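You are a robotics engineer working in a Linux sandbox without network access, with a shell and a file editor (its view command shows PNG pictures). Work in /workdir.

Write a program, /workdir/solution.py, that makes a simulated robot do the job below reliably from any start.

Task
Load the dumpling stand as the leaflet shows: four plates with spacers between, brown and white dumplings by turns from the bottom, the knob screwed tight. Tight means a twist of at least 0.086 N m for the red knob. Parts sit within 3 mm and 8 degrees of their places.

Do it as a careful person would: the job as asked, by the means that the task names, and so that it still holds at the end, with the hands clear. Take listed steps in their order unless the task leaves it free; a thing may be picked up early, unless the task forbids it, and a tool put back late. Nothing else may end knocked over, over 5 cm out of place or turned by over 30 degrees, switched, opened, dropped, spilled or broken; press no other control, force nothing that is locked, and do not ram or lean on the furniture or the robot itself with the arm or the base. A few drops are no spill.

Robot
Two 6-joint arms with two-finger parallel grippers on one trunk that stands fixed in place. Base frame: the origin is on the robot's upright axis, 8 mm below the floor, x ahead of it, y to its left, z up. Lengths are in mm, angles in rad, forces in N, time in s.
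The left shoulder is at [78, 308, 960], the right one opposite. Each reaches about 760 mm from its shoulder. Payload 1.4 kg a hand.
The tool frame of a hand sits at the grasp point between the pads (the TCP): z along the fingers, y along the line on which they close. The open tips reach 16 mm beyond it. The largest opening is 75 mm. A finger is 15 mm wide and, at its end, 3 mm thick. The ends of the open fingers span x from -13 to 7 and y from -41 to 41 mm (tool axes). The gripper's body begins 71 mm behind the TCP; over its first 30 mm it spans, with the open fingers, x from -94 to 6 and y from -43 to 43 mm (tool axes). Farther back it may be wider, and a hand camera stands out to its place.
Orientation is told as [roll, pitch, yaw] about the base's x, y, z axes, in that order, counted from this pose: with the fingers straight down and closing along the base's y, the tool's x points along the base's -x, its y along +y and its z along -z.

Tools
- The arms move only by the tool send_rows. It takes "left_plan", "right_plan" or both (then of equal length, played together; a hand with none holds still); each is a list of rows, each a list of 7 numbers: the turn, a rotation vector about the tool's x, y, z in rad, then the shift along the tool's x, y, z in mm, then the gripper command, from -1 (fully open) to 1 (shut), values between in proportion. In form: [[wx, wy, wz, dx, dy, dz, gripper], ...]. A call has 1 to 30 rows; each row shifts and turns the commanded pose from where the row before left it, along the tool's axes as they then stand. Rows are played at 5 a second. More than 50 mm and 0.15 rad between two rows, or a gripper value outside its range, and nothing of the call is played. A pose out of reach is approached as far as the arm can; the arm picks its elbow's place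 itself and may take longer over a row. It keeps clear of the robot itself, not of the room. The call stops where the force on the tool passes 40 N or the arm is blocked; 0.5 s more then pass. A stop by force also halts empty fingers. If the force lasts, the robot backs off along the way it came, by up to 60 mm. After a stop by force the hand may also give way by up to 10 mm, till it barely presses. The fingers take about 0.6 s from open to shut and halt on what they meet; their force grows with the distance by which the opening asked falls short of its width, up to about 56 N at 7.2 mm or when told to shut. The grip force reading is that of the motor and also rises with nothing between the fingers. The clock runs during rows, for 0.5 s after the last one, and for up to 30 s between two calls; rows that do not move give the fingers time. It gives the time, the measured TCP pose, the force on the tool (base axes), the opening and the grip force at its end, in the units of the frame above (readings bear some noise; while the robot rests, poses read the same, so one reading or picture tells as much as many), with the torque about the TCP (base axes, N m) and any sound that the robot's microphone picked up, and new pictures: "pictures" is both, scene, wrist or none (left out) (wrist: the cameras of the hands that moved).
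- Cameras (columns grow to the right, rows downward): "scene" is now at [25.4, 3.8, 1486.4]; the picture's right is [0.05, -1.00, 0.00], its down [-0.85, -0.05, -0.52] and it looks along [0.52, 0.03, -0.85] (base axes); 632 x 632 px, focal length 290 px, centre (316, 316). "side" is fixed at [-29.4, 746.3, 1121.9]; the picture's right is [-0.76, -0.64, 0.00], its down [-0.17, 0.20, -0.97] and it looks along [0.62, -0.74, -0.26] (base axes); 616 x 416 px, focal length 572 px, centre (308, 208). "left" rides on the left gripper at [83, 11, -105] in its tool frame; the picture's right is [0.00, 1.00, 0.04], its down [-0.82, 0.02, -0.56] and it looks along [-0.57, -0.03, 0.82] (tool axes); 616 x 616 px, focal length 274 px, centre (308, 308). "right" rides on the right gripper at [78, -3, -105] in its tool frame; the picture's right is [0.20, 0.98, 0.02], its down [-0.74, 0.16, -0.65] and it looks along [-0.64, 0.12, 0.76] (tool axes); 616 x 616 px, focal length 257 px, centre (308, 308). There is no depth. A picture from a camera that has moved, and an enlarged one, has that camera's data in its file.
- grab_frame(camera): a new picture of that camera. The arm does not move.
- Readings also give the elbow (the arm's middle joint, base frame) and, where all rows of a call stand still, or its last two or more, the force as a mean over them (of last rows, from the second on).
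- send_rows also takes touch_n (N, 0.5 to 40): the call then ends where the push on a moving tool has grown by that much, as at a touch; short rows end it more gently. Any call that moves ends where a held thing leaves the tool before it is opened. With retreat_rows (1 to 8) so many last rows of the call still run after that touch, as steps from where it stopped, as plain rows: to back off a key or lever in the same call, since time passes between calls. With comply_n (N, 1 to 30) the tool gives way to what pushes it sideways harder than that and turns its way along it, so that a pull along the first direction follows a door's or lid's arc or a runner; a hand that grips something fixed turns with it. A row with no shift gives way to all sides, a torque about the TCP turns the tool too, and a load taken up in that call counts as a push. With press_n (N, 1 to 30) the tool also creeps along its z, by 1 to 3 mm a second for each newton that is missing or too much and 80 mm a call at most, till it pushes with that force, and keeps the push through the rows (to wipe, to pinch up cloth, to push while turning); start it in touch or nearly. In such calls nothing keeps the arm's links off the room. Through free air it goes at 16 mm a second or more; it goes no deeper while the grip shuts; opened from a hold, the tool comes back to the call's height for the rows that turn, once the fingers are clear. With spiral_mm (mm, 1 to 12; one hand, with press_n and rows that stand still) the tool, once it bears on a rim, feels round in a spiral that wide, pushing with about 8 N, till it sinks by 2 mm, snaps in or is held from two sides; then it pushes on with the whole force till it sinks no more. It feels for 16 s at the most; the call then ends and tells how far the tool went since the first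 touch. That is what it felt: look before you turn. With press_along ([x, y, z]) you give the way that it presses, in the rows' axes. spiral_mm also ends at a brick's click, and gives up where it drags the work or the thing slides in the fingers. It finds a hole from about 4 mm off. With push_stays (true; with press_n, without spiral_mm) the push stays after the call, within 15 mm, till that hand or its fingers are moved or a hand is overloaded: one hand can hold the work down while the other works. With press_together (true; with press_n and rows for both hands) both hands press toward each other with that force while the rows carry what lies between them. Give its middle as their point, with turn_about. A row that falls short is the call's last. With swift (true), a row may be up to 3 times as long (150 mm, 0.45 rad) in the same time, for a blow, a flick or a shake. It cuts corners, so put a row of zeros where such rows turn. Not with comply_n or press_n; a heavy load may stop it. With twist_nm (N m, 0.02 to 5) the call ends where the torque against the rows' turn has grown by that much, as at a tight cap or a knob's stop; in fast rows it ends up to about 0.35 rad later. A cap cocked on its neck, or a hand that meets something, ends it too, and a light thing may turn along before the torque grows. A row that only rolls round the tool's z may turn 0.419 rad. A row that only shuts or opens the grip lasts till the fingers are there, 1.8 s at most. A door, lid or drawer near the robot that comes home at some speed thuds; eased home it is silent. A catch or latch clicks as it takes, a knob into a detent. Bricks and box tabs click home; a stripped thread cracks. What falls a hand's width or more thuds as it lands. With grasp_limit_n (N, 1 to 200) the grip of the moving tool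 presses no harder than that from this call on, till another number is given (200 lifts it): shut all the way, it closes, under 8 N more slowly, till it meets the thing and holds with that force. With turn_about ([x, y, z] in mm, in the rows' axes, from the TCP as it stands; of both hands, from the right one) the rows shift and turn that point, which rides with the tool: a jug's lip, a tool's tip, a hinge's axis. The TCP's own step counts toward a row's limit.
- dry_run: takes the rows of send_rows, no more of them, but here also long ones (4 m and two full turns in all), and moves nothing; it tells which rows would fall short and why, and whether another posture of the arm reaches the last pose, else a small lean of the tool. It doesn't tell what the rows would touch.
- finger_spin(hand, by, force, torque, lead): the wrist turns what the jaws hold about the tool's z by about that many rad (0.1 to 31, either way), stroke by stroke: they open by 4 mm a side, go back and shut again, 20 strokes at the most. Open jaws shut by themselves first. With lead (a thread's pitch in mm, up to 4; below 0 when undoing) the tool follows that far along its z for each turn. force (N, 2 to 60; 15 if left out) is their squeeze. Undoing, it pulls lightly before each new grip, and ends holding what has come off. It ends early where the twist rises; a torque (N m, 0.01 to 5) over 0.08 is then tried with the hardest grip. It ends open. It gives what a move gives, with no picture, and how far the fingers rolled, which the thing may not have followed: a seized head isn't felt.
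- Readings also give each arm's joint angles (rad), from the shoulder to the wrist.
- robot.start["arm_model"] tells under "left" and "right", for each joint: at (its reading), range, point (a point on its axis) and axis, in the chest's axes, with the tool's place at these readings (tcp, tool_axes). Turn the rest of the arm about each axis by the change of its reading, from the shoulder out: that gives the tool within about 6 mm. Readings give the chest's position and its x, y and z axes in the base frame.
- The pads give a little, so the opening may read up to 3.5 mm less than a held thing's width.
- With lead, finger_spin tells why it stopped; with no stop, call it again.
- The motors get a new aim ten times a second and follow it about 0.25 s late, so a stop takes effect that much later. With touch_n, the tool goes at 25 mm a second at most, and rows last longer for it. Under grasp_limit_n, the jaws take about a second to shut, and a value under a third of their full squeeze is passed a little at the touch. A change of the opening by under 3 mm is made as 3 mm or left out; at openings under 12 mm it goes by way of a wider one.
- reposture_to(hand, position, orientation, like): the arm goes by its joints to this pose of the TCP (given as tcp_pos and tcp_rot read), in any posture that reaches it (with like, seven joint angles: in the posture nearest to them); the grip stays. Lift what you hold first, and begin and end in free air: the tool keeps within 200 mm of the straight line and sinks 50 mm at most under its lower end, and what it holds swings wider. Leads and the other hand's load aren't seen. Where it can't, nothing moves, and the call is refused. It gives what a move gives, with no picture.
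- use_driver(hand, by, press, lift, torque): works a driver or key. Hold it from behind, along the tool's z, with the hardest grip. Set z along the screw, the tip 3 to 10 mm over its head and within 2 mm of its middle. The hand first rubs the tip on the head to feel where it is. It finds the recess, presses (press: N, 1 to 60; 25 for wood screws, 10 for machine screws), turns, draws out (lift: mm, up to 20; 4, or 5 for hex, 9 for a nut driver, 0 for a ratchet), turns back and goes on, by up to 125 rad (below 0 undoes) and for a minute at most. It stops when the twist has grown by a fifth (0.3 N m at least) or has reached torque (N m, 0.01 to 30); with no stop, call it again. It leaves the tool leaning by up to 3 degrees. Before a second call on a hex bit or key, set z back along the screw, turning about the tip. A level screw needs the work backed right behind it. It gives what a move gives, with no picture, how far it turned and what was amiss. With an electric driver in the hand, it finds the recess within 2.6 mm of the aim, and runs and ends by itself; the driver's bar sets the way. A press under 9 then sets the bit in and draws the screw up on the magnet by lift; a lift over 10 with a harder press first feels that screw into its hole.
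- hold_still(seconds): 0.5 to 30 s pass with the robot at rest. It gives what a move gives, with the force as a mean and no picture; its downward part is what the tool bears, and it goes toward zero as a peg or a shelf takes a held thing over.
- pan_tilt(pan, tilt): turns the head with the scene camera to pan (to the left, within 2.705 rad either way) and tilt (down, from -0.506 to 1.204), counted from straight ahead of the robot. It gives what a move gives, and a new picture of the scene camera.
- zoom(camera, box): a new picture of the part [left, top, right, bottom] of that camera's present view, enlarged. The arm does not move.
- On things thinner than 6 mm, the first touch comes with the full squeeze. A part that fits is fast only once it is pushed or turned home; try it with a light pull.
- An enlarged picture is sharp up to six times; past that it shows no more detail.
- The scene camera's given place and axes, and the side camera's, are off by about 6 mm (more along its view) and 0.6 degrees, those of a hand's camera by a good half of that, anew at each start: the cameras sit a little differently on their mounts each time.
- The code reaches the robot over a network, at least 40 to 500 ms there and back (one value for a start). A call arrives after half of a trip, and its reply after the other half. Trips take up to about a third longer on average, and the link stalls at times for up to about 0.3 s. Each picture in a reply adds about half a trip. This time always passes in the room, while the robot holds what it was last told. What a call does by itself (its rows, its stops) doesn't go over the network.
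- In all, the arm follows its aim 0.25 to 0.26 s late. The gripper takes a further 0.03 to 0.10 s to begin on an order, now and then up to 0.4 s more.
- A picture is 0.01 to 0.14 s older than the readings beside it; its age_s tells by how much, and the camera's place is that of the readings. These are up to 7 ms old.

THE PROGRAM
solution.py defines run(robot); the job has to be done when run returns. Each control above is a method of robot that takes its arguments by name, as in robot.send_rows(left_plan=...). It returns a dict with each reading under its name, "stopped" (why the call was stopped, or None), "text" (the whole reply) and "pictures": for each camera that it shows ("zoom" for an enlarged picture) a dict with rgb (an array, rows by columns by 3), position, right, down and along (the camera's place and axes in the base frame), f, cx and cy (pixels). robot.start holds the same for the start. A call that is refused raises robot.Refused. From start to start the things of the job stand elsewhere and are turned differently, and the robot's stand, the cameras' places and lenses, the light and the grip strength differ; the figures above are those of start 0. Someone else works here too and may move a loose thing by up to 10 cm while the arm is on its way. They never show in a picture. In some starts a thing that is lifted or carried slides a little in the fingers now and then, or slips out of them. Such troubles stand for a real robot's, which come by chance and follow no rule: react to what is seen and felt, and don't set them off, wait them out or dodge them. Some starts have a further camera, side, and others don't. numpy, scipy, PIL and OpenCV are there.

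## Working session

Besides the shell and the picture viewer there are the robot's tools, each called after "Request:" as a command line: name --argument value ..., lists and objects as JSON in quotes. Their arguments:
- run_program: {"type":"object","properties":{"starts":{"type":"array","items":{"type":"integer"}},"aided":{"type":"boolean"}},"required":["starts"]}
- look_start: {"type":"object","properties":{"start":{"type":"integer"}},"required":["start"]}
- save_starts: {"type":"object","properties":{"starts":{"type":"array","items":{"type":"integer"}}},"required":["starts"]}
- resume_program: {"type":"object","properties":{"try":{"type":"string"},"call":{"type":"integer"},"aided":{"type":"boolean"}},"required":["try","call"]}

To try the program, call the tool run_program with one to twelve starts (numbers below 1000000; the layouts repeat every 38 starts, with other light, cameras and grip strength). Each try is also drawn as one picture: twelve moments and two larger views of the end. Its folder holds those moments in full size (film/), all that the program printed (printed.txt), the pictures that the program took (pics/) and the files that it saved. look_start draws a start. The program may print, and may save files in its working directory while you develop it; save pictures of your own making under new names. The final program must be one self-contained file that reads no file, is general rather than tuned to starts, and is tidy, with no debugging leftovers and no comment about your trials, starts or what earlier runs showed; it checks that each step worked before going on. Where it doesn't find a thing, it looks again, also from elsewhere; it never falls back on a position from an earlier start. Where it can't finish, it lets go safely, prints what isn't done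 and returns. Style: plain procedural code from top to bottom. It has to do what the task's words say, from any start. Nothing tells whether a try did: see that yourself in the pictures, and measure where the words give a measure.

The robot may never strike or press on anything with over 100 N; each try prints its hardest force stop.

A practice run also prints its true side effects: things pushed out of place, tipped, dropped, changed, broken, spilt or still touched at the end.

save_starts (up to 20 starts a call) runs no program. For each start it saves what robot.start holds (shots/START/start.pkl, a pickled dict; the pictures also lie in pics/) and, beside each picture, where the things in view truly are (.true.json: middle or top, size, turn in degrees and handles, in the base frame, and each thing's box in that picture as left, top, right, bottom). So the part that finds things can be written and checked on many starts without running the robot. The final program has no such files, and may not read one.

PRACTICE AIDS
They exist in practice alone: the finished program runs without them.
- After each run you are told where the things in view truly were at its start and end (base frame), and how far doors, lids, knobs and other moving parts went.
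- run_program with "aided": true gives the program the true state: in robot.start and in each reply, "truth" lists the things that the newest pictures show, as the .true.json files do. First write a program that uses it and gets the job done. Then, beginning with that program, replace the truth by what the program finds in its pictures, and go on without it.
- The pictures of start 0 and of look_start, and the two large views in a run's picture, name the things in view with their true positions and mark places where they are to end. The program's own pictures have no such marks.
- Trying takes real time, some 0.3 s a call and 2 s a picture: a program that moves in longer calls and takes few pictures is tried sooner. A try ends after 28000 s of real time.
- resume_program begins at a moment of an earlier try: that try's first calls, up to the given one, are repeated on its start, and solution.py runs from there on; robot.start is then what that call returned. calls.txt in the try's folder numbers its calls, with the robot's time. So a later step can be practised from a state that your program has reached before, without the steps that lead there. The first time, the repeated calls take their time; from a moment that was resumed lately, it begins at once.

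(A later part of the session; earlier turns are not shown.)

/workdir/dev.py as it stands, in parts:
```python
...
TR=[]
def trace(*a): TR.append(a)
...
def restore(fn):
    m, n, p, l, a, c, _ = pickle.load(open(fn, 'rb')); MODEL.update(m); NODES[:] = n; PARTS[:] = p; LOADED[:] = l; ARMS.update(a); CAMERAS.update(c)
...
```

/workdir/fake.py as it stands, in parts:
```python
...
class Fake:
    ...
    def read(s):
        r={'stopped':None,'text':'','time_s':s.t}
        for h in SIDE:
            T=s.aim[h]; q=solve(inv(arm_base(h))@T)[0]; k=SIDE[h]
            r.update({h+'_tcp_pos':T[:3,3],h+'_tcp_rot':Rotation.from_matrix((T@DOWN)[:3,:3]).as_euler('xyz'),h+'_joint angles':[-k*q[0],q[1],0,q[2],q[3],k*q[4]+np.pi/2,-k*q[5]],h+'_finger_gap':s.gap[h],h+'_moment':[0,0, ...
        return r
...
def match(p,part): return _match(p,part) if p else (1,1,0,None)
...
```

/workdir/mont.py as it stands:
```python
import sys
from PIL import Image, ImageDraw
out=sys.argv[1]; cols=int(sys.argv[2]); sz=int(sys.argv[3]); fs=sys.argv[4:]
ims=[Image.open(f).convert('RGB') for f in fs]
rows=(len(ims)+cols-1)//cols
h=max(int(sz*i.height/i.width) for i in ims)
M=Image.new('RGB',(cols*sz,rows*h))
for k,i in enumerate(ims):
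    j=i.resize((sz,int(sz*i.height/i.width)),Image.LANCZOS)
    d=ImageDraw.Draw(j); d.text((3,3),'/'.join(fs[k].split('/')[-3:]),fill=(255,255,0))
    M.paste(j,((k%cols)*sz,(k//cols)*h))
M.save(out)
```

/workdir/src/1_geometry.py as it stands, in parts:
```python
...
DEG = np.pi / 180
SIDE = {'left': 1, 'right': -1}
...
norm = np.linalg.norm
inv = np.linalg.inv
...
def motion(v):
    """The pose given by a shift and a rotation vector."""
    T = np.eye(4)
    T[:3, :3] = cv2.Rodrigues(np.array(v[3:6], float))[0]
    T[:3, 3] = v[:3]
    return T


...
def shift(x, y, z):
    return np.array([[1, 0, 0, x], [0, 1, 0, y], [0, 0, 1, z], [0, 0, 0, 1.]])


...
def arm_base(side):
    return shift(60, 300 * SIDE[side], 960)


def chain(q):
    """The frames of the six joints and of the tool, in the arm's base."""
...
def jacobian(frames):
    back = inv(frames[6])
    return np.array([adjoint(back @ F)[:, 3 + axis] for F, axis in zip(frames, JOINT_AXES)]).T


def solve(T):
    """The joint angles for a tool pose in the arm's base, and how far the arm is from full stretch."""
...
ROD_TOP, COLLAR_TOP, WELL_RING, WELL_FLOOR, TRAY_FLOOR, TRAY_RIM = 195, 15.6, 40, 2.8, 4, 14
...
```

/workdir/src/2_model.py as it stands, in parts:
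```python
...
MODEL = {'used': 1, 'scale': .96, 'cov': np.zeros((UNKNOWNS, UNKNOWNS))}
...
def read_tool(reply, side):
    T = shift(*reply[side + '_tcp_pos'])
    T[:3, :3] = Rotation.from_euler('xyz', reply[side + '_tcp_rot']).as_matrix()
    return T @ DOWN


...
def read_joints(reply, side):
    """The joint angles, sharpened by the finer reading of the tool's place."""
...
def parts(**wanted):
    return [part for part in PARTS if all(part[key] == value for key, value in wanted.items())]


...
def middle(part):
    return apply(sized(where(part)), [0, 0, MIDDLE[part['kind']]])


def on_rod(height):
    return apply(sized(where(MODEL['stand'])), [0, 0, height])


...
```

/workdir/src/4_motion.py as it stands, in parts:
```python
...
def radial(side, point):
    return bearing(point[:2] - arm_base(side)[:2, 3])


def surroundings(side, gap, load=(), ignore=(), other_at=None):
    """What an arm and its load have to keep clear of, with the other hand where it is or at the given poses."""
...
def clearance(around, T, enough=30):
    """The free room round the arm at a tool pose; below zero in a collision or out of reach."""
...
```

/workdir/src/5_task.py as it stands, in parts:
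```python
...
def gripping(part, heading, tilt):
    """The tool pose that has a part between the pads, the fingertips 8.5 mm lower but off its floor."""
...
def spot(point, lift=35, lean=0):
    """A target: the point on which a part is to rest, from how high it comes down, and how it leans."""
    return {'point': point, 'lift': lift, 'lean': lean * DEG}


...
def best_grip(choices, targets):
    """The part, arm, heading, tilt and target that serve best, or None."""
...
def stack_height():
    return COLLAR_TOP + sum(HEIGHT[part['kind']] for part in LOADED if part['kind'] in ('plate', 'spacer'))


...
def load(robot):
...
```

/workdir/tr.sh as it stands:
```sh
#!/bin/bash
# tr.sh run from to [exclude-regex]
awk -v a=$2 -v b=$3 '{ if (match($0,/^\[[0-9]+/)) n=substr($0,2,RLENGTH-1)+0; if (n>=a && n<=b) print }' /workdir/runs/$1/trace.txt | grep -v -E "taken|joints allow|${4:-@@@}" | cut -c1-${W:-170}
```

View /workdir/pics/m.png

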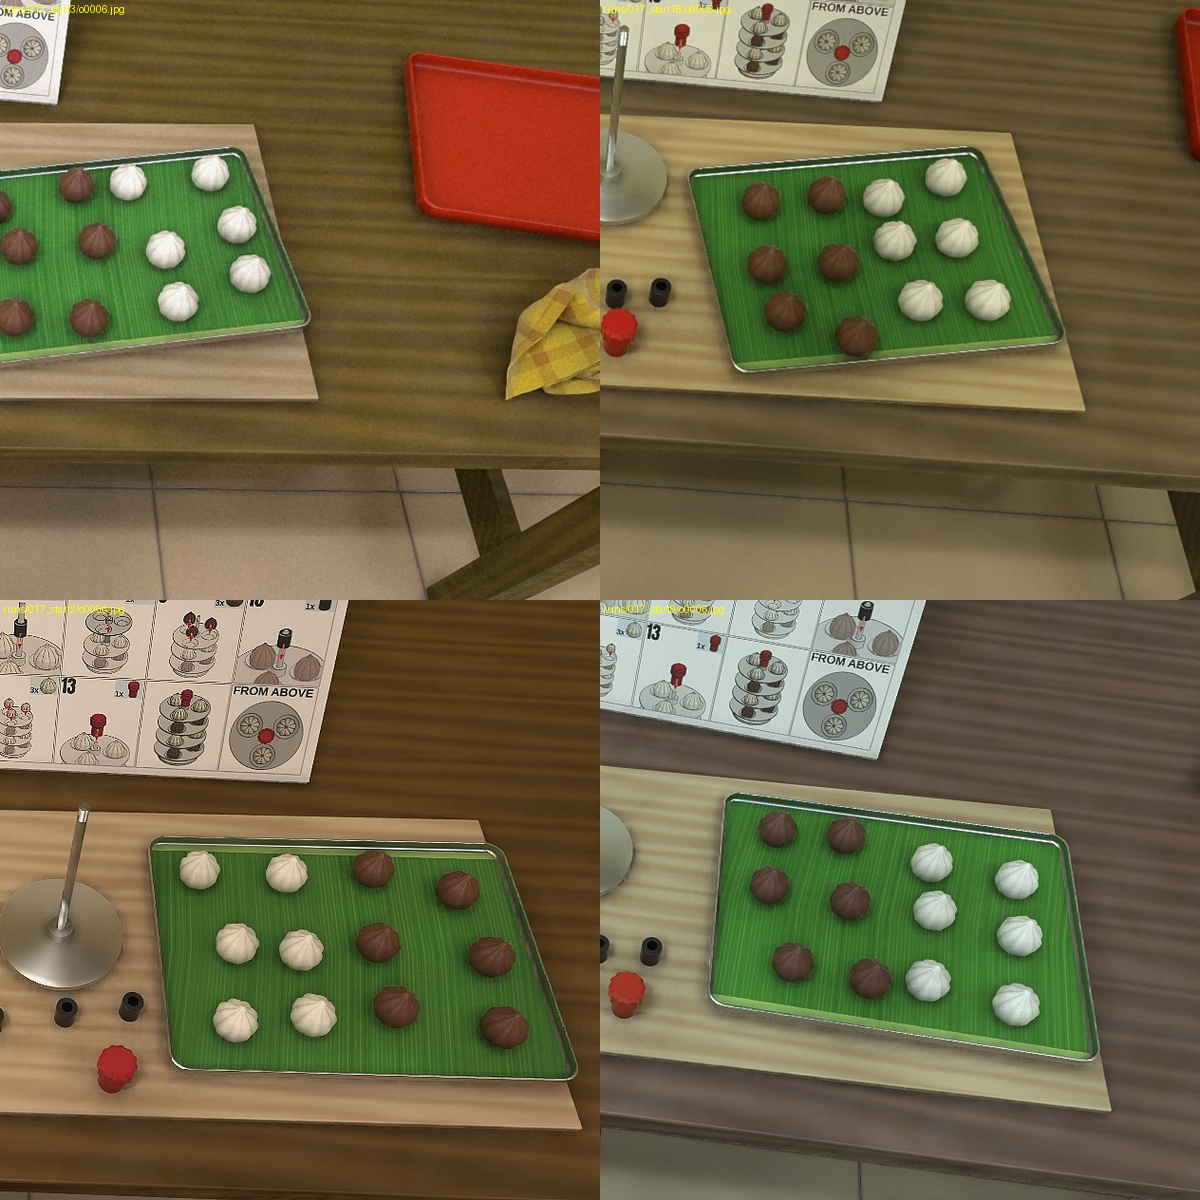

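```bash
cd /workdir && export OMP_NUM_THREADS=1 OPENBLAS_NUM_THREADS=1; grep -h "PLAN.* sp" runs/017_start*/trace.txt | cut -c1-110 | head -40; python3 - <<'E'
exec(open('/workdir/dev.py').read())
restore('/workdir/runs/017_start2/c0455.pkl')
print(on_rod(0),[(p['kind'],middle(p)) for p in parts(state='loose') if p['kind'] in('spacer','knob')])
part=parts(kind='spacer',state='loose')[0]
for side in SIDE:
    around=surroundings(side,18*MODEL['scale']+12,ignore=[part],other_at=[])
    print(side, np.degrees(radial(side,middle(part))))
    for tilt in (0,10,30,45,54,65,75):
        print(tilt,np.array([clearance(around,gripping(part,h*DEG,tilt*DEG)) for h in range(-100,101,10)]).round().astype(int))
import json
for s in range(20):
    try: T=json.load(open(glob.glob(f'/workdir/shots/{s}/pics/*scene.true.json')[0]))
    except Exception as e: print(s,e); continue
    T=T if isinstance(T,list) else T['things']
    st=[t for t in T if t['name']=='stand foot']
    if st:
        c=np.array(st[0]['centre'][:2]); print(s,c,sorted([(int(norm(t['centre'][:2]-c)),(t['centre'][:2]-c).astype(int).tolist()) for t in T if t['name']=='black spacer']))
E
```

```text
[167 314s] PLAN 22.83 sp18 [501. -54. 763.] right [39. 53.] [632. -34. 793.] -0.02
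[326 581s] PLAN 26.08 sp20 [494.   8. 763.] right [25. 50.] [632. -34. 837.] -0.02
[539 936s] PLAN 24.66 sp19 [520.  58. 764.] right [28. 53.] [632. -34. 882.] -0.02
[169 310s] PLAN 23.27 sp19 [403.  36. 756.] right [44. 54.] [526. 129. 787.] -0.02
[324 555s] PLAN 29.04 sp20 [410. 148. 757.] left [-23.  53.] [526. 129. 834.] -0.02
[496 812s] PLAN 28.66 sp18 [404.  98. 758.] left [-50.  45.] [526. 129. 880.] -0.02
[189 351s] PLAN 24.92 sp18 [480. -80. 751.] right [38. 54.] [ 577. -117.  781.] -0.02
[360 624s] PLAN 28.20 sp19 [487. -48. 752.] right [31. 45.] [ 577. -117.  827.] -0.02
[513 875s] PLAN 27.01 sp20 [ 466. -140.  752.] right [-19.  45.] [ 577. -118.  872.] -0.02
[165 311s] PLAN 13.95 sp18 [481. -22. 763.] left [-37.  54.] [603. -72. 792.] -0.02
[335 591s] PLAN 27.36 sp20 [501. -79. 763.] right [27. 45.] [602. -72. 835.] -0.02
[496 853s] PLAN 26.91 sp19 [ 502. -129.  763.] right [51. 45.] [602. -73. 879.] -0.02
[158 314s] PLAN 24.08 sp20 [357.  73. 768.] left [-47.  53.] [443. -36. 799.] -0.02
[307 574s] PLAN 28.57 sp19 [338. -62. 768.] right [51. 45.] [444. -36. 843.] -0.02
[455 827s] PLAN 27.83 sp18 [339.  -3. 768.] left [-57.  53.] [444. -36. 888.] -0.02
[176 304s] PLAN 25.39 sp19 [471.  -4. 761.] right [46. 54.] [595. -58. 791.] -0.02
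[330 570s] PLAN 28.13 sp18 [ 486. -113.  760.] right [44. 54.] [594. -57. 837.] -0.02
[496 832s] PLAN 23.29 sp20 [484. -74. 760.] right [-2. 45.] [594. -58. 882.] -0.02
[155 323s] PLAN 25.48 sp20 [360. -46. 754.] left [-49.  54.] [ 445. -108.  784.] -0.02
[303 591s] PLAN 24.09 sp18 [ 371. -162.  754.] right [54. 50.] [ 445. -108.  828.] -0.02
[174 325s] PLAN 25.44 sp19 [465. 130. 754.] right [47. 54.] [583.  84. 784.] -0.02
[184 357s] PLAN 24.94 sp18 [464.  18. 754.] right [48. 54.] [584.  84. 783.] -0.02
[362 661s] PLAN 28.05 sp20 [474.  67. 754.] left [-9. 45.] [583.  84. 829.] -0.02
[522 922s] PLAN 27.04 sp19 [548. 171. 754.] left [-55.  50.] [583.  84. 873.] -0.02
[151 272s] PLAN 24.08 sp20 [409.  37. 759.] right [44. 54.] [514. -26. 788.] -0.02
[301 509s] PLAN 26.61 sp19 [390. -88. 759.] right [63. 45.] [514. -26. 832.] -0.02
[457 751s] PLAN 23.81 sp18 [405. -35. 759.] right [18. 45.] [514. -26. 875.] -0.02
[146 289s] PLAN 24.64 sp20 [411. 188. 762.] left [-18.  54.] [530. 137. 791.] -0.02
[301 559s] PLAN 27.64 sp18 [437. 136. 763.] left [-23.  50.] [530. 137. 835.] -0.02
[465 833s] PLAN 27.40 sp19 [444.  68. 763.] left [-31.  53.] [530. 136. 877.] -0.02
[236 542s] PLAN 22.21 sp20 [329. -38. 763.] right [64. 54.] [ 462. -126.  791.] -0.02
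[276 651s] PLAN 22.70 sp18 [319. -50. 762.] right [64. 54.] [ 462. -125.  791.] -0.02
[141 305s] PLAN 24.62 sp18 [438.  14. 755.] left [-37.  53.] [537. -35. 785.] -0.02
[313 644s] PLAN 28.13 sp20 [429. -54. 755.] left [-64.  45.] [538. -35. 830.] -0.02
[461 924s] PLAN 27.80 sp19 [427. -99. 755.] left [-27.  45.] [538. -36. 874.] -0.02
[ 445.06 -108.13  745.24] [('knob', array([ 311.04, -140.5 ,  765.43])), ('spacer', array([ 366.42, -107.15,  753.44]))]
left -53.03481507915518
0 [ -30  -47  -60  -70  -76  -77  -74  -67  -57  -42  -24  -24  -27  -27  -25  -18  -15  -14  -88 -162 -237]
10 [  -8   -9  -11  -12  -12  -12  -12  -12  -12  -12  -13  -12  -12  -12  -12  -13  -12  -39 -110 -181 -252]
30 [ -12  -12  -12  -12  -12  -12  -12  -12  -11  -10  -10   -8  -10  -10  -12  -42  -94 -122 -170 -232 -292]
45 [ -13  -12  -12  -11  -11   -9  -10  -11   -9  -10  -13  -14  -10   -7  -42 -116 -169 -234 -287 -331 -364]
54 [ -13  -12  -10   -9  -11   -9   -8   -4   -5  -12  -14  -15  -11   -5  -96 -161 -243 -317 -377 -426 -463]
65 [ -23  -23  -23  -23  -23  -23  -23  -25  -27  -31  -28  -31  -27  -23 -162 -242 -337 -415 -479 -531 -572]
75 [ -52  -52  -52  -52  -52  -52  -52  -52  -52  -52  -52  -52  -52 -136 -257 -326 -418 -496 -562 -616 -657]
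right 32.18429575256014
0 [-81 -10 -12  -9 -12 -19 -27 -29 -29 -29 -22 -24 -27 -26 -21 -18 -15 -11 -12 -11 -12]
10 [-111  -39  -11  -12  -12  -12  -12  -12  -12  -12  -13  -12  -12  -12  -12  -13  -12  -12  -12  -11  -11]
30 [-181 -117  -50  -12  -12  -12  -12  -12  -11  -10  -10   -9  -10  -10  -12  -12  -11  -13  -12  -12  -12]
45 [-240 -187 -127  -59  -11   -9  -10  -11  -14  -19  -21  -20  -13   -7   -8  -10   -8  -11  -12  -11  -12]
54 [-278 -233 -180 -117  -41   -9   -8   -5  -15  -20  -22  -20  -14   -5   -9  -10   -8  -10  -12   -9  -11]
65 [-326 -292 -252 -201 -133  -39  -26  -26  -27  -31  -32  -34  -33  -30  -26  -26  -26  -26  -26  -26  -26]
75 [-370 -355 -323 -288 -238 -160  -56  -56  -56  -56  -56  -92 -157 -189 -187 -150  -82  -56  -56  -56  -56]
0 [646. -34.] [(146, [-145, -21]), (155, [-126, 91]), (156, [-151, 41])]
1 [526. 123.] [(116, [-115, 16]), (125, [-121, -34]), (155, [-123, -95])]
2 [441. -99.] [(79, [-79, 0]), (90, [-73, -54]), (104, [-85, 61])]
3 [574.  96.] [(111, [-108, -27]), (122, [-117, 36]), (139, [-117, -76])]
4 [517. -38.] [(109, [-109, -7]), (123, [-105, 65]), (139, [-125, -61])]
5 [534. 130.] [(92, [-92, 0]), (110, [-87, -68]), (128, [-118, 52])]
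6 [ 427. -101.] [(95, [-95, -13]), (108, [-93, 56]), (109, [-91, -60])]
7 [591. -19.] [(149, [-143, 43]), (152, [-151, -21]), (188, [-157, 105])]
8 [533. 107.] [(86, [-77, 39]), (87, [-87, 0]), (102, [-75, -70])]
9 [538. -32.] [(109, [-108, -20]), (110, [-100, 48]), (128, [-111, -65])]
10 [463. 113.] [(87, [-87, -10]), (97, [-78, -58]), (117, [-98, 65])]
11 [539. -97.] [(168, [-167, -23]), (171, [-169, 30]), (176, [-159, 77])]
12 [546.  43.] [(132, [-132, 5]), (135, [-125, -51]), (153, [-130, 81])]
13 [ 565. -111.] [(104, [-98, 37]), (113, [-111, -23]), (113, [-90, 69])]
14 [ 467. -103.] [(125, [-123, 26]), (128, [-121, -42]), (135, [-116, 70])]
15 [594. -73.] [(101, [-101, -6]), (115, [-101, -57]), (131, [-121, 51])]
16 [454.  82.] [(93, [-88, -33]), (100, [-97, 26]), (142, [-115, 84])]
17 [445. -35.] [(107, [-105, -25]), (108, [-103, 35]), (139, [-85, 111])]
18 [604. -78.] [(135, [-135, 0]), (139, [-134, -39]), (163, [-148, 69])]
19 [512.  56.] [(117, [-99, -64]), (124, [-124, -7]), (147, [-145, 28])]
```

```bash
cd /workdir && export OMP_NUM_THREADS=1 OPENBLAS_NUM_THREADS=1; ls runs/017_start2/c*.pkl | tr '\n' ' '; python3 - <<'E'
exec(open('/workdir/dev.py').read())
for c in (155,303,455):
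    restore(f'/workdir/runs/017_start2/c{c:04d}.pkl'); MODEL['troubles']=0
    part=min(parts(kind='spacer',state='loose'),key=lambda p:norm(middle(p)-on_rod(0)))
    h=stack_height(); o=[]
    for d in range(0,21,4):
        TR.clear(); g=best_grip([part],[spot(on_rod(h), ROD_TOP + 22 - h, -1)])
        o.append((round(norm((middle(part)-on_rod(0))[:2])),round(TR[-1][1],1)))
        part['pose']=shift(-4,0,0)@part['pose']
    print(c,o)
import json
for s in range(20):
    T=json.load(open(glob.glob(f'/workdir/shots/{s}/pics/*scene.true.json')[0]))
    T=T if isinstance(T,list) else T['things']
    c=np.array([t for t in T if t['name']=='stand foot'][0]['centre'][:2]); print(s,[int(min([norm(t['centre'][:2]-c) for t in T if k in t['name']]+[999])) for k in ('plate','dumpling')],end='; ')
E
for s in 0 1 2 3 4 5 9 13 15 17 18; do python3 - $s <<'E'
import pickle,sys,numpy as np
s=sys.argv[1]
import re
L=open(f'/workdir/runs/017_start{s}/trace.txt').read().split('\n')
# truth changes reported at a travel while nothing is held
held=False
for l in L:
    if 'NOTE gap' in l or 'NOTE drag' in l or 'strokes' in l: held=True
    if 'STEP' in l and 'STEP 20' not in l or 'PLAN' in l: held=False
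    if 'TRUTH' in l and not held: print(s,l)
E
done | head -40
```

```text
runs/017_start2/c0001.pkl runs/017_start2/c0006.pkl runs/017_start2/c0026.pkl runs/017_start2/c0060.pkl runs/017_start2/c0090.pkl runs/017_start2/c0131.pkl runs/017_start2/c0155.pkl runs/017_start2/c0188.pkl runs/017_start2/c0217.pkl runs/017_start2/c0241.pkl runs/017_start2/c0282.pkl runs/017_start2/c0303.pkl runs/017_start2/c0334.pkl runs/017_start2/c0366.pkl runs/017_start2/c0390.pkl runs/017_start2/c0432.pkl runs/017_start2/c0455.pkl runs/017_start2/c0462.pkl runs/017_start2/c0469.pkl runs/017_start2/c0476.pkl runs/017_start2/c0483.pkl runs/017_start2/c0490.pkl runs/017_start2/c0497.pkl 155 [(79, np.float64(10.9)), (83, np.float64(12.5)), (87, np.float64(18.2)), (91, np.float64(21.7)), (95, np.float64(25.0)), (99, np.float64(25.2))]
303 [(79, -inf), (83, -inf), (87, np.float64(13.8)), (91, np.float64(18.0)), (95, np.float64(23.9)), (99, np.float64(25.6))]
455 [(79, -inf), (83, -inf), (87, -inf), (91, np.float64(11.8)), (95, np.float64(20.0)), (99, np.float64(18.4))]
0 [174, 216]; 1 [151, 247]; 2 [192, 205]; 3 [161, 150]; 4 [154, 217]; 5 [200, 224]; 6 [176, 244]; 7 [230, 180]; 8 [183, 214]; 9 [157, 179]; 10 [173, 203]; 11 [185, 203]; 12 [182, 187]; 13 [204, 193]; 14 [192, 202]; 15 [184, 207]; 16 [190, 190]; 17 [197, 199]; 18 [161, 144]; 19 [201, 121]; 0 [89 177s] TRUTH brown dumpling (570.0, -388.0, 777.0, 0, -153.0)
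0 [89 177s] TRUTH brown dumpling (438.0, -341.0, 777.0, 0, 162.0)
0 [107 209s] TRUTH brown dumpling (601.0, -13.0, 794.0, 2, -172.0)
0 [108 210s] TRUTH brown dumpling (601.0, -14.0, 793.0, 0, -169.0)
0 [109 211s] TRUTH brown dumpling (601.0, -14.0, 793.0, 1, -170.0)
0 [126 250s] TRUTH brown dumpling (514.0, -377.0, 777.0, 0, 160.0)
0 [175 328s] TRUTH black spacer (501.0, -54.0, 766.0, 1, 26.0)
0 [288 522s] TRUTH white dumpling (527.0, -227.0, 777.0, 0, -138.0)
0 [377 658s] TRUTH steamer plate (519.0, 165.0, 767.0, 0, 74.0)
0 [399 708s] TRUTH steamer plate (525.0, 156.0, 767.0, 0, 76.0)
0 [447 785s] TRUTH brown dumpling (463.0, -267.0, 777.0, 0, 32.0)
0 [474 826s] TRUTH steamer plate (632.0, -35.0, 874.0, 3, 114.0)
0 [474 826s] TRUTH brown dumpling (599.0, -14.0, 882.0, 3, 41.0)
0 [475 827s] TRUTH steamer plate (632.0, -34.0, 874.0, 1, 114.0)
0 [475 827s] TRUTH brown dumpling (599.0, -12.0, 882.0, 1, 41.0)
0 [498 872s] TRUTH brown dumpling (586.0, -299.0, 777.0, 0, -152.0)
0 [550 954s] TRUTH black spacer (521.0, 57.0, 767.0, 0, 19.0)
0 [583 1004s] TRUTH steamer plate (721.0, 285.0, 767.0, 0, 92.0)
0 [671 1168s] TRUTH black spacer (632.0, -34.0, 896.0, 1, 22.0)
0 [671 1168s] TRUTH steamer plate (631.0, -35.0, 918.0, 1, -10.0)
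0 [671 1168s] TRUTH brown dumpling (602.0, -11.0, 882.0, 0, -147.0)
0 [695 1214s] TRUTH white dumpling (597.0, -242.0, 777.0, 1, -149.0)
1 [66 141s] TRUTH brown dumpling (439.0, -275.0, 770.0, 0, -63.0)
1 [89 177s] TRUTH brown dumpling (488.0, 128.0, 787.0, 2, -47.0)
1 [89 177s] TRUTH steamer plate (527.0, 123.0, 778.0, 2, 142.0)
1 [90 178s] TRUTH brown dumpling (487.0, 128.0, 787.0, 3, -47.0)
1 [90 178s] TRUTH steamer plate (527.0, 123.0, 778.0, 3, 142.0)
1 [177 324s] TRUTH black spacer (402.0, 28.0, 759.0, 0, 66.0)
1 [206 372s] TRUTH steamer plate (542.0, 274.0, 760.0, 0, 68.0)
1 [238 424s] TRUTH white dumpling (442.0, -149.0, 770.0, 0, -79.0)
1 [256 452s] TRUTH steamer plate (526.0, 118.0, 823.0, 1, 10.0)
1 [256 452s] TRUTH white dumpling (488.0, 132.0, 832.0, 1, -66.0)
1 [256 452s] TRUTH black spacer (526.0, 117.0, 801.0, 1, 54.0)
1 [257 453s] TRUTH steamer plate (526.0, 118.0, 824.0, 1, 10.0)
1 [258 454s] TRUTH steamer plate (526.0, 117.0, 824.0, 3, 10.0)
1 [258 454s] TRUTH white dumpling (488.0, 131.0, 833.0, 3, -66.0)
1 [258 454s] TRUTH black spacer (526.0, 117.0, 801.0, 0, 54.0)
1 [333 569s] TRUTH black spacer (411.0, 138.0, 759.0, 0, -2.0)
1 [361 614s] TRUTH steamer plate (549.0, 442.0, 760.0, 0, -148.0)
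1 [399 667s] TRUTH brown dumpling (495.0, -195.0, 770.0, 0, 145.0)Exception ignored on flushing sys.stdout:
BrokenPipeError: [Errno 32] Broken pipe
Exception ignored on flushing sys.stdout:
BrokenPipeError: [Errno 32] Broken pipe
Exception ignored on flushing sys.stdout:
BrokenPipeError: [Errno 32] Broken pipe
Exception ignored on flushing sys.stdout:
BrokenPipeError: [Errno 32] Broken pipe
Exception ignored on flushing sys.stdout:
BrokenPipeError: [Errno 32] Broken pipe
Exception ignored on flushing sys.stdout:
BrokenPipeError: [Errno 32] Broken pipe
Exception ignored on flushing sys.stdout:
BrokenPipeError: [Errno 32] Broken pipe
Exception ignored on flushing sys.stdout:
BrokenPipeError: [Errno 32] Broken pipe
Exception ignored on flushing sys.stdout:
BrokenPipeError: [Errno 32] Broken pipe
```

```bash
cd /workdir && W=200 ./tr.sh 017_start17 688 704 "TRUTH|seek"; python3 - <<'E'
import pickle
for s,n in ((0,847),(17,700),(18,801),(18,830)):
    L=pickle.load(open(f'/workdir/runs/017_start{s}/log.pkl','rb'))
    for m in range(n-14,n+3):
        a,k,r=L[m]
        if 'grasp_limit_n' in k or m>=n:
            side='left' if 'left_plan' in k else 'right'
            print(s,m,side,len(k[side+'_plan']),k[side+'_plan'][-1][6],k.get('grasp_limit_n'),r[side+'_finger_gap'],r[side+'_gripper_force'],r['time_s'])
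E
```

```text
[688 1212s] look right grip_knob<screw_down s=0.978 7 
[689 1214s]   drive right 1 [ 0  0 -1  0  1 -1] [ 0.  -0.   4.3 -6.3 -1.9  3.9] F [-2.2, -0.6, -1.9] gap 60.50
[689 1214s]  settle grip_knob<screw_down right 1 [-0.35  0.09 -1.4 ]
[690 1215s] STEP 20 4 []
[691 1219s]   drive right 16 [ 1 -1  1 -1 -1  1] [  4.4   7.6 -23.   29.4  -4.6   4.8] F [1.8, 1.2, 3.3] gap 28.80
[692 1219s] look left turn_knob<screw_down s=0.978 14 
[692 1219s] NOTE knob turned -65.00 along -0.04 level 182.91 lean 0.01 M [-0.22, 0.05, 0.01]
[693 1224s]   drive right 16 [ 1  1 -1  1 -1  1] [  0.7  18.8 -32.9  34.4   6.2  25.3] F [-0.7, -2.6, 1.9] gap 28.80
[694 1224s] look left turn_knob<screw_down s=0.978 14 
[694 1224s] NOTE knob turned -65.00 along 0.06 level 182.69 lean 0.04 M [-0.35, 0.09, -0.05]
[696 1232s]   drive right 22 [-1  1 -1  1  1 -1] [ -1.6   2.5 -12.4  11.2   0.9  -7.2] F [-2.5, 0.7, -1.0] gap 59.80
[697 1232s] look left grip_knob<screw_down s=0.978 14 
[698 1232s] look right grip_knob<screw_down s=0.978 7 
[699 1234s]   drive right 1 [ 0  0 -1  0  1  1] [ 0.   0.   0.9 -0.  -4.3 -0.3] F [-1.4, -0.3, -0.6] gap 59.80
[699 1234s]  settle grip_knob<screw_down right 1 [ 0.05 -0.64 -1.06]
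[700 1236s] NOTE TROUBLE the fingers did not get hold of the knob 
[700 1236s] STEP 19 knob red []
[702 1240s]   drive right 10 [-1  1 -1  1  1 -1] [ 0.5 -4.6  1.  -3.5  1.9  6.1] F [-2.5, 0.5, -0.3] gap 48.80
[703 1246s]   drive left 24 [ 1  1 -1  1  1 -1] [ -5.8 -14.    8.9   0.6   7.6  -6. ] F [-0.4, -0.9, -1.7] gap 75.00
[704 1252s]   drive right 28 [-1  1 -1  1 -1  1] [ -6.9  -8.1 -13.3  21.4   0.4  -7.1] F [-0.9, 0.5, -1.2] gap 48.80
0 837 right 4 1.0 30 29.3 20.8 1461.8
0 842 right 4 -0.6000000000000001 200 60.0 0.0 1472.9
0 847 right 4 1.0 30 40.3 0.0 1481.8
0 848 right 4 -0.31466666666666665 200 49.2 0.1 1483.2
0 849 right 11 -0.31466666666666665 None 49.2 0.0 1486.2
17 690 right 4 1.0 30 29.0 20.0 1215.1
17 695 right 4 -0.6000000000000001 200 59.8 0.1 1227.1
17 700 right 4 1.0 30 39.8 0.1 1235.7
17 701 right 4 -0.30133333333333323 200 48.8 0.2 1237.1
17 702 right 11 -0.30133333333333323 None 48.8 0.0 1240.0
18 790 right 4 -0.6000000000000001 200 60.5 0.1 1308.7
18 801 right 4 1.0 30 0.0 15.1 1323.9
18 802 right 4 0.76 200 10.1 0.0 1325.3
18 803 right 10 0.76 None 10.1 0.1 1327.9
18 816 right 4 -0.6000000000000001 200 59.9 0.0 1361.7
18 830 right 4 1.0 30 15.1 0.1 1379.4
18 831 right 4 0.3573333333333333 200 24.1 0.0 1380.8
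18 832 right 9 0.3573333333333333 None 24.1 0.0 1382.0
```

```bash
cd /workdir && W=200 ./tr.sh 017_start18 779 836 "TRUTH|seek"; grep strokes runs/017_start*/trace.txt; cd runs/017_start18; python3 ../../mont.py ../../pics/m.png 3 420 o0789.jpg o0792.jpg o0793.jpg o0818.jpg o0819.jpg o0812.jpg
```

```text
[779 1287s] look left turn_knob<screw_down s=0.989 14 
[779 1287s] NOTE knob turned -60.00 along 0.10 level 182.14 lean 0.64 M [-0.24, 0.08, 0.02]
[781 1294s]   drive right 22 [-1  1 -1  1  1 -1] [ 2.8  3.1  8.7 -6.8 -3.3  3.2] F [-4.2, 0.7, -0.3] gap 60.20
[782 1294s] look left grip_knob<screw_down s=0.989 14 
[783 1294s] look right grip_knob<screw_down s=0.989 9 
[784 1296s]   drive right 1 [ 1  0  1 -1  0  1] [ 1.2  0.  -8.3 11.5 -0.  -3.3] F [2.3, 0.0, 1.0] gap 60.20
[784 1296s]  settle grip_knob<screw_down right 1 [ 0.15 -0.79  0.23]
[785 1298s] STEP 20 7 []
[786 1302s]   drive right 15 [ 1 -1  1 -1 -1  1] [  7.2   7.7 -22.   23.3  -6.6   1.4] F [5.3, 1.3, 0.4] gap 29.40
[787 1302s] look left turn_knob<screw_down s=0.990 14 wh15:0.54/2
[787 1302s] NOTE knob turned -60.00 along -0.03 level 181.98 lean 0.69 M [0.01, -0.08, 0.02]
[788 1306s]   drive right 15 [ 1  1 -1  1 -1  1] [  4.6   3.5  -3.2  11.  -16.4  16.6] F [-0.9, -3.5, 0.3] gap 29.40
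[789 1306s] look left turn_knob<screw_down s=0.990 14 
[789 1306s] NOTE knob turned -60.00 along -0.08 level 181.83 lean 0.08 M [-0.2, -0.02, 0.04]
[791 1314s]   drive right 22 [-1  1 -1  1  1 -1] [ 1.6 -2.7 10.6  1.  -5.2 -0.2] F [-5.0, -0.9, -0.5] gap 60.50
[792 1314s] look left grip_knob<screw_down s=0.990 14 
[793 1314s] look right grip_knob<screw_down s=0.990 9 
[794 1315s]   drive right 1 [ 1  0  0  1  0 -1] [-0.6  0.  -6.9  9.1  0.  -2.3] F [0.6, -1.2, -0.1] gap 60.50
[795 1316s]   drive right 1 [-1  0  1  0  0  0] [  0.5  -0.    6.4 -31.3  -0.    6.2] F [-1.8, 0.0, -0.1] gap 60.50
[796 1317s]   drive right 1 [ 0  0  1 -1  1  1] [ -0.    0.   11.1 -11.8   1.2   5.4] F [1.4, 0.0, -1.0] gap 60.50
[797 1318s]   drive right 1 [0 1 0 0 0 1] [ -0.   -6.9  33.6 -17.4   0.   -1.8] F [-2.6, -0.2, 0.3] gap 60.50
[798 1319s]   drive right 1 [ 0  0  0  1  0 -1] [ 0.  -0.  22.3 -1.3 -0.  -3.5] F [0.7, 0.2, 0.0] gap 60.50
[799 1320s]   drive right 1 [ 0  0  1  0  0 -1] [-0.   0.   1.8 14.1 -0.  -5.1] F [2.1, 0.6, 0.7] gap 60.50
[800 1321s]   drive right 1 [0 0 1 0 0 0] [  0.   -6.4  15.5 -50.7   0.   24.3] F [-2.5, 0.1, -1.0] gap 60.50
[800 1321s]  settle grip_knob<screw_down right 7 [ 0.94  0.36 -1.33]
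[801 1324s] NOTE TROUBLE the fingers did not get hold of the knob 
[801 1324s] STEP 19 knob red []
[803 1328s]   drive right 9 [-1  1 -1  1  1 -1] [ -0.  -16.7  56.5 -15.4   1.5  -7.1] F [-3.3, 0.3, -0.8] gap 10.10
[804 1333s]   drive left 22 [ 1  1 -1  1  1 -1] [  5.5   3.3 -16.2  -2.3  -0.2   4.6] F [-0.5, -1.2, -1.4] gap 75.00
[805 1340s]   drive right 28 [-1  1 -1  1 -1  1] [-16.3   8.1  -9.2  26.1  11.1 -16.4] F [0.0, 0.0, -0.9] gap 10.10
[808 1340s] look scene survey<recover s=0.990 10 
[808 1340s] look scene survey<recover s=0.990 0 
[808 1340s] look scene survey<recover s=0.990 4 
[809 1345s]   drive right 22 [ 1  1 -1  1  1 -1] [ 6.4  8.1 -5.9 17.4 -8.8  1.7] F [-2.0, -0.4, -1.2] gap 75.00
[810 1352s]   drive left 27 [-1  1 -1  1 -1  1] [-3.2 -6.3 10.2 -9.2  3.6 -3. ] F [-3.0, 0.8, -1.8] gap 75.00
[811 1352s] look left inspect<left_on_rod s=0.990 11 
[812 1352s] look right inspect<left_on_rod s=0.990 11 br10:0.17/0
[812 1352s] NOTE strokes right 75.00 [ 89.44 -35.56]
[813 1355s]   drive left 8 [ 1 -1  1  1 -1  1] [ -1.2   9.4 -11.1   4.2  -3.7  -1.4] F [2.5, -0.2, 0.7] gap 75.00
[814 1358s]   drive right 12 [ 1  1 -1  1  1 -1] [ -1.8 -14.1  46.4 -15.4   4.2  -6.1] F [-2.6, -0.3, 0.2] gap 75.00
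[815 1360s]   drive right 7 [ 1 -1  1 -1 -1  1] [ -1.  -12.   61.  -36.4  -7.   16.1] F [1.9, 0.1, -0.3] gap 75.00
[817 1367s]   drive right 22 [ 1 -1  1 -1 -1  1] [  1.6  -8.9  41.7 -16.2  -7.1  11. ] F [3.5, -0.3, 0.1] gap 59.90
[818 1367s] look left grip_knob<screw_down s=0.990 11 
[819 1367s] look right grip_knob<screw_down s=0.990 7 
[820 1368s]   drive right 1 [0 0 1 0 0 1] [  0.   -0.   28.5 -24.4   0.    0.3] F [0.4, -0.2, 0.2] gap 59.90
[821 1369s]   drive right 1 [ 0  0  1  0  0 -1] [  0.   -8.3  34.  -56.4  -0.   11.1] F [-2.4, -0.3, -0.6] gap 59.90
[822 1370s]   drive right 1 [ 0  0  1 -1  0  1] [  0.  -18.2  51.5 -35.9   0.    6. ] F [-1.3, 0.2, -0.1] gap 59.90
[823 1371s]   drive right 1 [ 0  0  1 -1  1 -1] [-0.   0.  22.  -2.7  0.8  1. ] F [-0.7, 0.7, 0.0] gap 59.90
[824 1372s]   drive right 1 [ 0  0  1  0  0 -1] [-0.   0.  18.8  0.   0.  -6.6] F [0.7, 0.4, -0.2] gap 59.90
[825 1373s]   drive right 1 [ 0  0  1 -1  0  1] [  0.  -13.1  40.9 -25.4   0.    3.8] F [-4.4, 0.6, -1.6] gap 59.90
[826 1374s]   drive right 1 [ 0  0  1 -1  0 -1] [ 0.   6.8 18.   1.8  0.  -1.6] F [-1.1, 0.3, -0.2] gap 59.90
[827 1375s]   drive right 1 [ 0  0  1  0  0 -1] [ 0.   7.7  1.1 14.2  0.  -5.2] F [3.0, -0.6, 1.1] gap 59.90
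[828 1376s]   drive right 1 [ 0  0  1 -1  0  1] [  0.  -23.   42.4 -33.5  -0.    7.4] F [-3.3, -0.1, 1.2] gap 59.90
[829 1377s]   drive right 1 [ 0  0  1 -1  1 -1] [ -0.   -7.9  25.3 -13.7   1.5   8.3] F [-5.6, 0.8, -1.7] gap 59.90
[829 1377s]  settle grip_knob<screw_down right 9 [-1.56 -0.02 -4.73]
[830 1379s] NOTE TROUBLE the fingers did not get hold of the knob 
[830 1379s] STEP 19 knob red []
[832 1382s] TEXT send_rows ["right hand out of reach, approached as far as the arm can: row 3 (row 3: the arm can't take that pose from this posture; short by 7.0 mm and 0.0 rad)"]
[832 1382s] NOTE TROUBLE the right arm fell short of its aim 
[832 1382s] STEP 19 knob red []
[833 1384s]   drive right 8 [ 0 -1 -1  1  0  1] [  0.   25.5 -56.2  28.6  -0.  -16.1] F [0.2, 0.1, -1.3] gap 24.10
[834 1390s]   drive left 23 [ 1  1 -1  1  1 -1] [ 3.5 -3.2 -6.9 -4.8  2.7  0.7] F [-0.4, -0.8, -0.6] gap 75.00
[835 1396s]   drive right 28 [-1  1 -1  1 -1  1] [-15.9  -1.  -10.8  17.2  32.  -28. ] F [0.3, 0.3, -1.9] gap 24.10
runs/017_start0/trace.txt:[758 1309s] NOTE strokes right 75.00 [ 79.87 -30.13]
runs/017_start0/trace.txt:[858 1511s] NOTE strokes right 75.00 [ 79.92 -30.08]
runs/017_start1/trace.txt:[678 1088s] NOTE strokes left 50.00 [ 44.79 -85.21]
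runs/017_start13/trace.txt:[694 1152s] NOTE strokes right 60.00 [ 84.41 -45.59]
runs/017_start15/trace.txt:[674 1140s] NOTE strokes right 70.00 [ 87.76 -37.24]
runs/017_start17/trace.txt:[634 1106s] NOTE strokes right 50.00 [ 99.51 -30.49]
runs/017_start17/trace.txt:[711 1264s] NOTE strokes right 50.00 [ 99.54 -30.46]
runs/017_start18/trace.txt:[695 1132s] NOTE strokes right 70.00 [ 84.42 -35.58]
runs/017_start18/trace.txt:[812 1352s] NOTE strokes right 75.00 [ 89.44 -35.56]
runs/017_start18/trace.txt:[842 1408s] NOTE strokes right 75.00 [ 89.46 -35.54]
runs/017_start4/trace.txt:[639 1019s] NOTE strokes right 55.00 [ 96.07 -33.93]
runs/017_start5/trace.txt:[660 1147s] NOTE strokes left 50.00 [ 45.9 -84.1]
runs/017_start9/trace.txt:[635 1244s] NOTE strokes right 70.00 [ 93.99 -36.01]
```

View /workdir/pics/m.png

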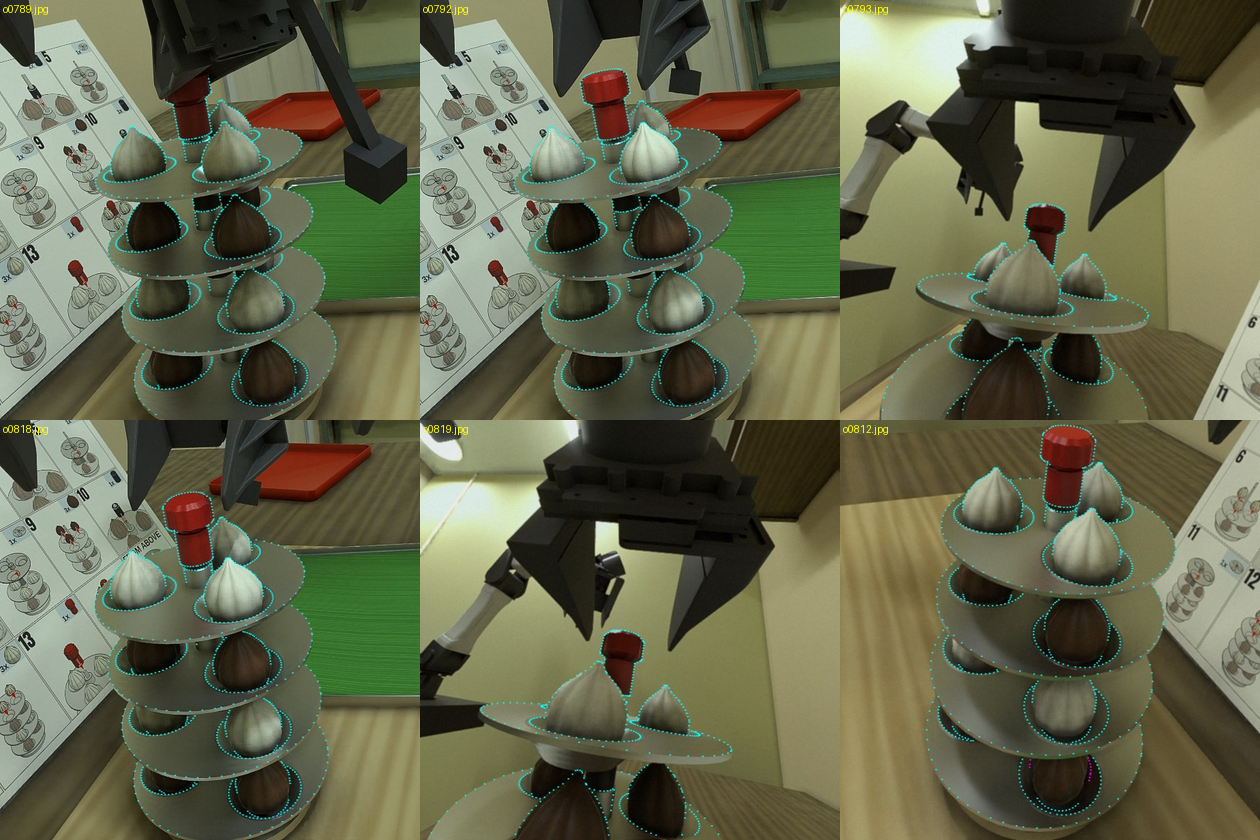

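```bash
cd /workdir && export OMP_NUM_THREADS=1 OPENBLAS_NUM_THREADS=1; python3 - <<'E'
exec(open('/workdir/dev.py').read())
L=pickle.load(open('/workdir/runs/017_start18/log.pkl','rb'))
aim={s:read_tool(L[0][2],s) for s in SIDE}
for n,(a,k,r) in enumerate(L[:836]):
    for s in SIDE:
        for row in k.get(s+'_plan',[]): aim[s]=aim[s]@motion(np.r_[row[3:6],row[:3]])
    if 'right_plan' in k and (781<=n<=803 or 814<=n<=822):
        q=read_joints(r,'right'); qa,span=solve(inv(arm_base('right'))@aim['right'])
        print(n,q,'aim-q',((qa-q)*1e3).round().astype(int),round(span,2),r['right_tcp_pos'],aim['right'][:3,3]-r['right_tcp_pos'])
E
```

```text
781 [ 0.16  0.86  0.94  0.73  1.13 -0.87] aim-q [  1 -12  31 -26   5   0] 0.28 [580.3, -76.8, 974.8] [-1.7   0.62 -1.31]
784 [ 0.18  0.86  0.97  0.68  1.13 -0.84] aim-q [ 10 -29  45 -32  -1   6] 0.32 [579.4, -68.5, 971.3] [-5.22  4.53  2.51]
785 [ 0.18  0.86  0.96  0.68  1.13 -0.84] aim-q [  3 -30  39 -30  -1   3] 0.31 [579.2, -67.7, 973.0] [-2.76  1.05  5.24]
786 [ 0.43  0.42  1.82 -0.31 -0.    0.01] aim-q [ 17 -20  43  34 -15   9] 1.35 [574.8, -66.7, 966.8] [-16.63   0.24 -14.8 ]
788 [ 0.67  0.86  0.95  0.71 -1.12  0.88] aim-q [14  9 32 12  8 24] 0.29 [576.7, -62.3, 970.8] [ -8.51   4.58 -17.25]
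790 [ 0.67  0.86  0.96  0.69 -1.12  0.87] aim-q [  7 -28  25  -7  -4   8] 0.29 [578.2, -62.5, 970.2] [-3.93  1.35  7.71]
791 [ 0.17  0.87  0.93  0.72  1.13 -0.87] aim-q [  1 -17  33 -16   2  -3] 0.28 [582.4, -74.6, 972.8] [-3.03  0.21 -0.49]
794 [ 0.18  0.87  0.93  0.72  1.13 -0.87] aim-q [  9 -29  35  -8  -2  -6] 0.28 [578.9, -68.1, 973.1] [-6.41  3.66  4.26]
795 [ 0.17  0.87  0.93  0.74  1.13 -0.87] aim-q [  0 -33  54 -38  -3   4] 0.3 [579.1, -74.0, 971.7] [-2.9  -0.55  2.49]
796 [ 0.17  0.87  0.93  0.72  1.14 -0.87] aim-q [  4 -31  63 -51   6  15] 0.3 [580.1, -72.2, 974.6] [-4.72  2.32  0.31]
797 [ 0.17  0.88  0.92  0.73  1.14 -0.86] aim-q [  2 -22  57 -41  -1  11] 0.29 [580.8, -70.8, 972.5] [-3.66  0.76 -3.96]
798 [ 0.17  0.88  0.91  0.74  1.14 -0.87] aim-q [  5 -36  51 -27  -2  -4] 0.27 [581.0, -71.2, 975.1] [-5.12  1.88  3.89]
799 [ 0.17  0.88  0.91  0.74  1.14 -0.87] aim-q [  5 -34  56 -31  -2  -7] 0.28 [580.7, -71.2, 973.4] [-4.93  1.51  1.84]
800 [ 0.17  0.88  0.91  0.76  1.14 -0.89] aim-q [  5 -39  70 -59  -2  14] 0.29 [578.7, -71.7, 972.8] [-3.79  2.01  1.8 ]
801 [ 0.17  0.89  0.87  0.76  1.16 -0.89] aim-q [  5 -40  77 -34 -21   7] 0.26 [582.8, -69.0, 986.8] [-6.11 -0.49 -3.92]
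802 [ 0.17  0.89  0.84  0.77  1.17 -0.89] aim-q [  5 -43  68 -48  -4   8] 0.24 [585.1, -68.7, 993.3] [-4.48  1.92  3.77]
803 [ 0.1   0.96  0.53  1.13  1.2  -1.03] aim-q [  0 -39  81 -42   7  -7] 0.07 [584.8, -106.8, 1033.9] [-3.26  0.33 -0.85]
814 [ 0.11  1.1   0.41  1.22  1.29 -1.1 ] aim-q [  8 -33  66 -37  10 -11] 0.03 [581.6, -93.2, 1001.6] [-3.    4.6   0.89]
815 [ 0.15  0.99  0.71  0.9   1.28 -0.99] aim-q [  8 -66 115 -85 -13  23] 0.18 [582.6, -68.7, 983.3] [-5.24  2.57  2.78]
816 [ 0.15  1.    0.7   0.89  1.28 -0.99] aim-q [  5 -45  50 -34  -3   1] 0.14 [584.9, -69.1, 984.6] [-3.09  1.76  9.71]
817 [ 0.15  0.99  0.73  0.88  1.28 -0.99] aim-q [ 10 -66  97 -69 -16  22] 0.19 [583.4, -69.8, 980.0] [-5.74  3.52  6.48]
820 [ 0.15  0.99  0.73  0.89  1.28 -0.99] aim-q [  5 -42  85 -52  -4  15] 0.18 [582.1, -70.9, 978.4] [-5.59  1.72 -1.34]
821 [ 0.15  1.    0.72  0.92  1.28 -1.01] aim-q [  4 -44  91 -68  -4   9] 0.17 [580.6, -71.5, 978.6] [-3.42  1.28 -1.6 ]
822 [ 0.15  1.01  0.69  0.93  1.28 -1.  ] aim-q [  4 -49 110 -89  -3  25] 0.17 [581.7, -71.7, 980.7] [-3.45  1.59 -3.24]
```

```bash
cd /workdir && export OMP_NUM_THREADS=1 OPENBLAS_NUM_THREADS=1; python3 - <<'E'
exec(open('/workdir/dev.py').read())
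import re
R=[]
for st in (0,1,2,3,4,5,6,9,13,15,17,18):
    L=pickle.load(open(f'/workdir/runs/017_start{st}/log.pkl','rb'))
    for l in open(f'/workdir/runs/017_start{st}/trace.txt'):
        m=re.match(r'\[(\d+) \d+s\]  settle (\S+) (\w+) (\d+) \[(.*)\]',l)
        if m:
            n=int(m[1])
            while 'time_s' not in L[n][2]: n-=1
            q=read_joints(L[n][2],m[3]); J=jacobian(chain(q))/np.repeat([300,1],3)[:,None]
            R.append((np.linalg.svd(J)[1][-1],int(m[4]),norm(np.array(m[5].split(),float)),m[2].split('<')[0],st,n,solve(chain(q)[6])[1],q[4],np.cos(q[4])*np.sin(q[2]-.24)))
sv=np.array([r[0] for r in R]); at=np.array([r[1] for r in R]); e=np.array([r[2] for r in R]); d=np.array([r[8] for r in R])
for a,b in zip((0,.04,.06,.08,.1,.13,.16,.2,.25),(.04,.06,.08,.1,.13,.16,.2,.25,1)):
    k=(sv>=a)&(sv<b)
    if k.any():
        import collections
        print(a,b,k.sum(),'det',d[k].mean().round(2),'tries',at[k].mean().round(1),(at[k]>=7).mean().round(2),'err',e[k].mean().round(2),e[k].max().round(1),dict(collections.Counter(r[3] for r,x in zip(R,k) if x)))
for r in sorted(R,key=lambda r:-r[2])[:14]: print(np.round(r[:3],2),r[3:6],np.round(r[6:],2))
E
```

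```text
0.06 0.08 1 det 0.12 tries 9.0 1.0 err 4.98 5.0 {'grip_knob': 1}
0.08 0.1 10 det 0.17 tries 3.8 0.1 err 1.21 2.0 {'grip_knob': 10}
0.1 0.13 56 det 0.26 tries 3.2 0.11 err 1.25 2.7 {'start_on_rod': 6, 'grip_knob': 50}
0.13 0.16 57 det 0.33 tries 3.2 0.12 err 1.18 2.8 {'start_on_rod': 11, 'grip_knob': 46}
0.16 0.2 53 det 0.54 tries 2.2 0.04 err 1.02 2.2 {'start_on_rod': 13, 'grip_knob': 38, 'turn_plate': 1, 'set_in': 1}
0.2 0.25 107 det 0.72 tries 2.6 0.03 err 0.95 2.8 {'turn_plate': 1, 'start_on_rod': 48, 'pick': 11, 'set_in': 31, 'grip_knob': 16}
0.25 1 714 det 0.86 tries 1.7 0.02 err 1.07 8.3 {'pick': 447, 'set_down': 2, 'set_in': 102, 'turn_plate': 49, 'start_on_rod': 114}
[0.31 9.   8.34] ('pick', 6, 253) [2.58 0.44 0.66]
[0.07 9.   4.98] ('grip_knob', 18, 829) [0.11 1.28 0.12]
[0.36 1.   3.13] ('pick', 1, 601) [ 1.44 -0.05  0.99]
[0.31 1.   2.9 ] ('pick', 4, 335) [0.94 0.24 0.95]
[0.32 0.   2.87] ('pick', 15, 629) [ 1.02 -0.02  0.99]
[0.13 9.   2.83] ('grip_knob', 4, 811) [0.19 0.95 0.33]
[0.3  0.   2.83] ('pick', 2, 306) [2.78 0.49 0.58]
[0.14 3.   2.79] ('start_on_rod', 0, 66) [ 0.14 -0.23  0.48]
[0.21 4.   2.77] ('start_on_rod', 9, 358) [ 0.42 -0.5   0.68]
[0.35 1.   2.74] ('pick', 15, 654) [ 2.39 -0.05  0.8 ]
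[0.12 4.   2.73] ('start_on_rod', 0, 408) [ 0.11 -0.05  0.44]
[0.36 1.   2.69] ('pick', 6, 409) [2.07 0.18 0.87]
[0.35 1.   2.68] ('pick', 3, 155) [ 2.24 -0.01  0.84]
[0.35 0.   2.64] ('pick', 5, 304) [2.39 0.03 0.8 ]
```

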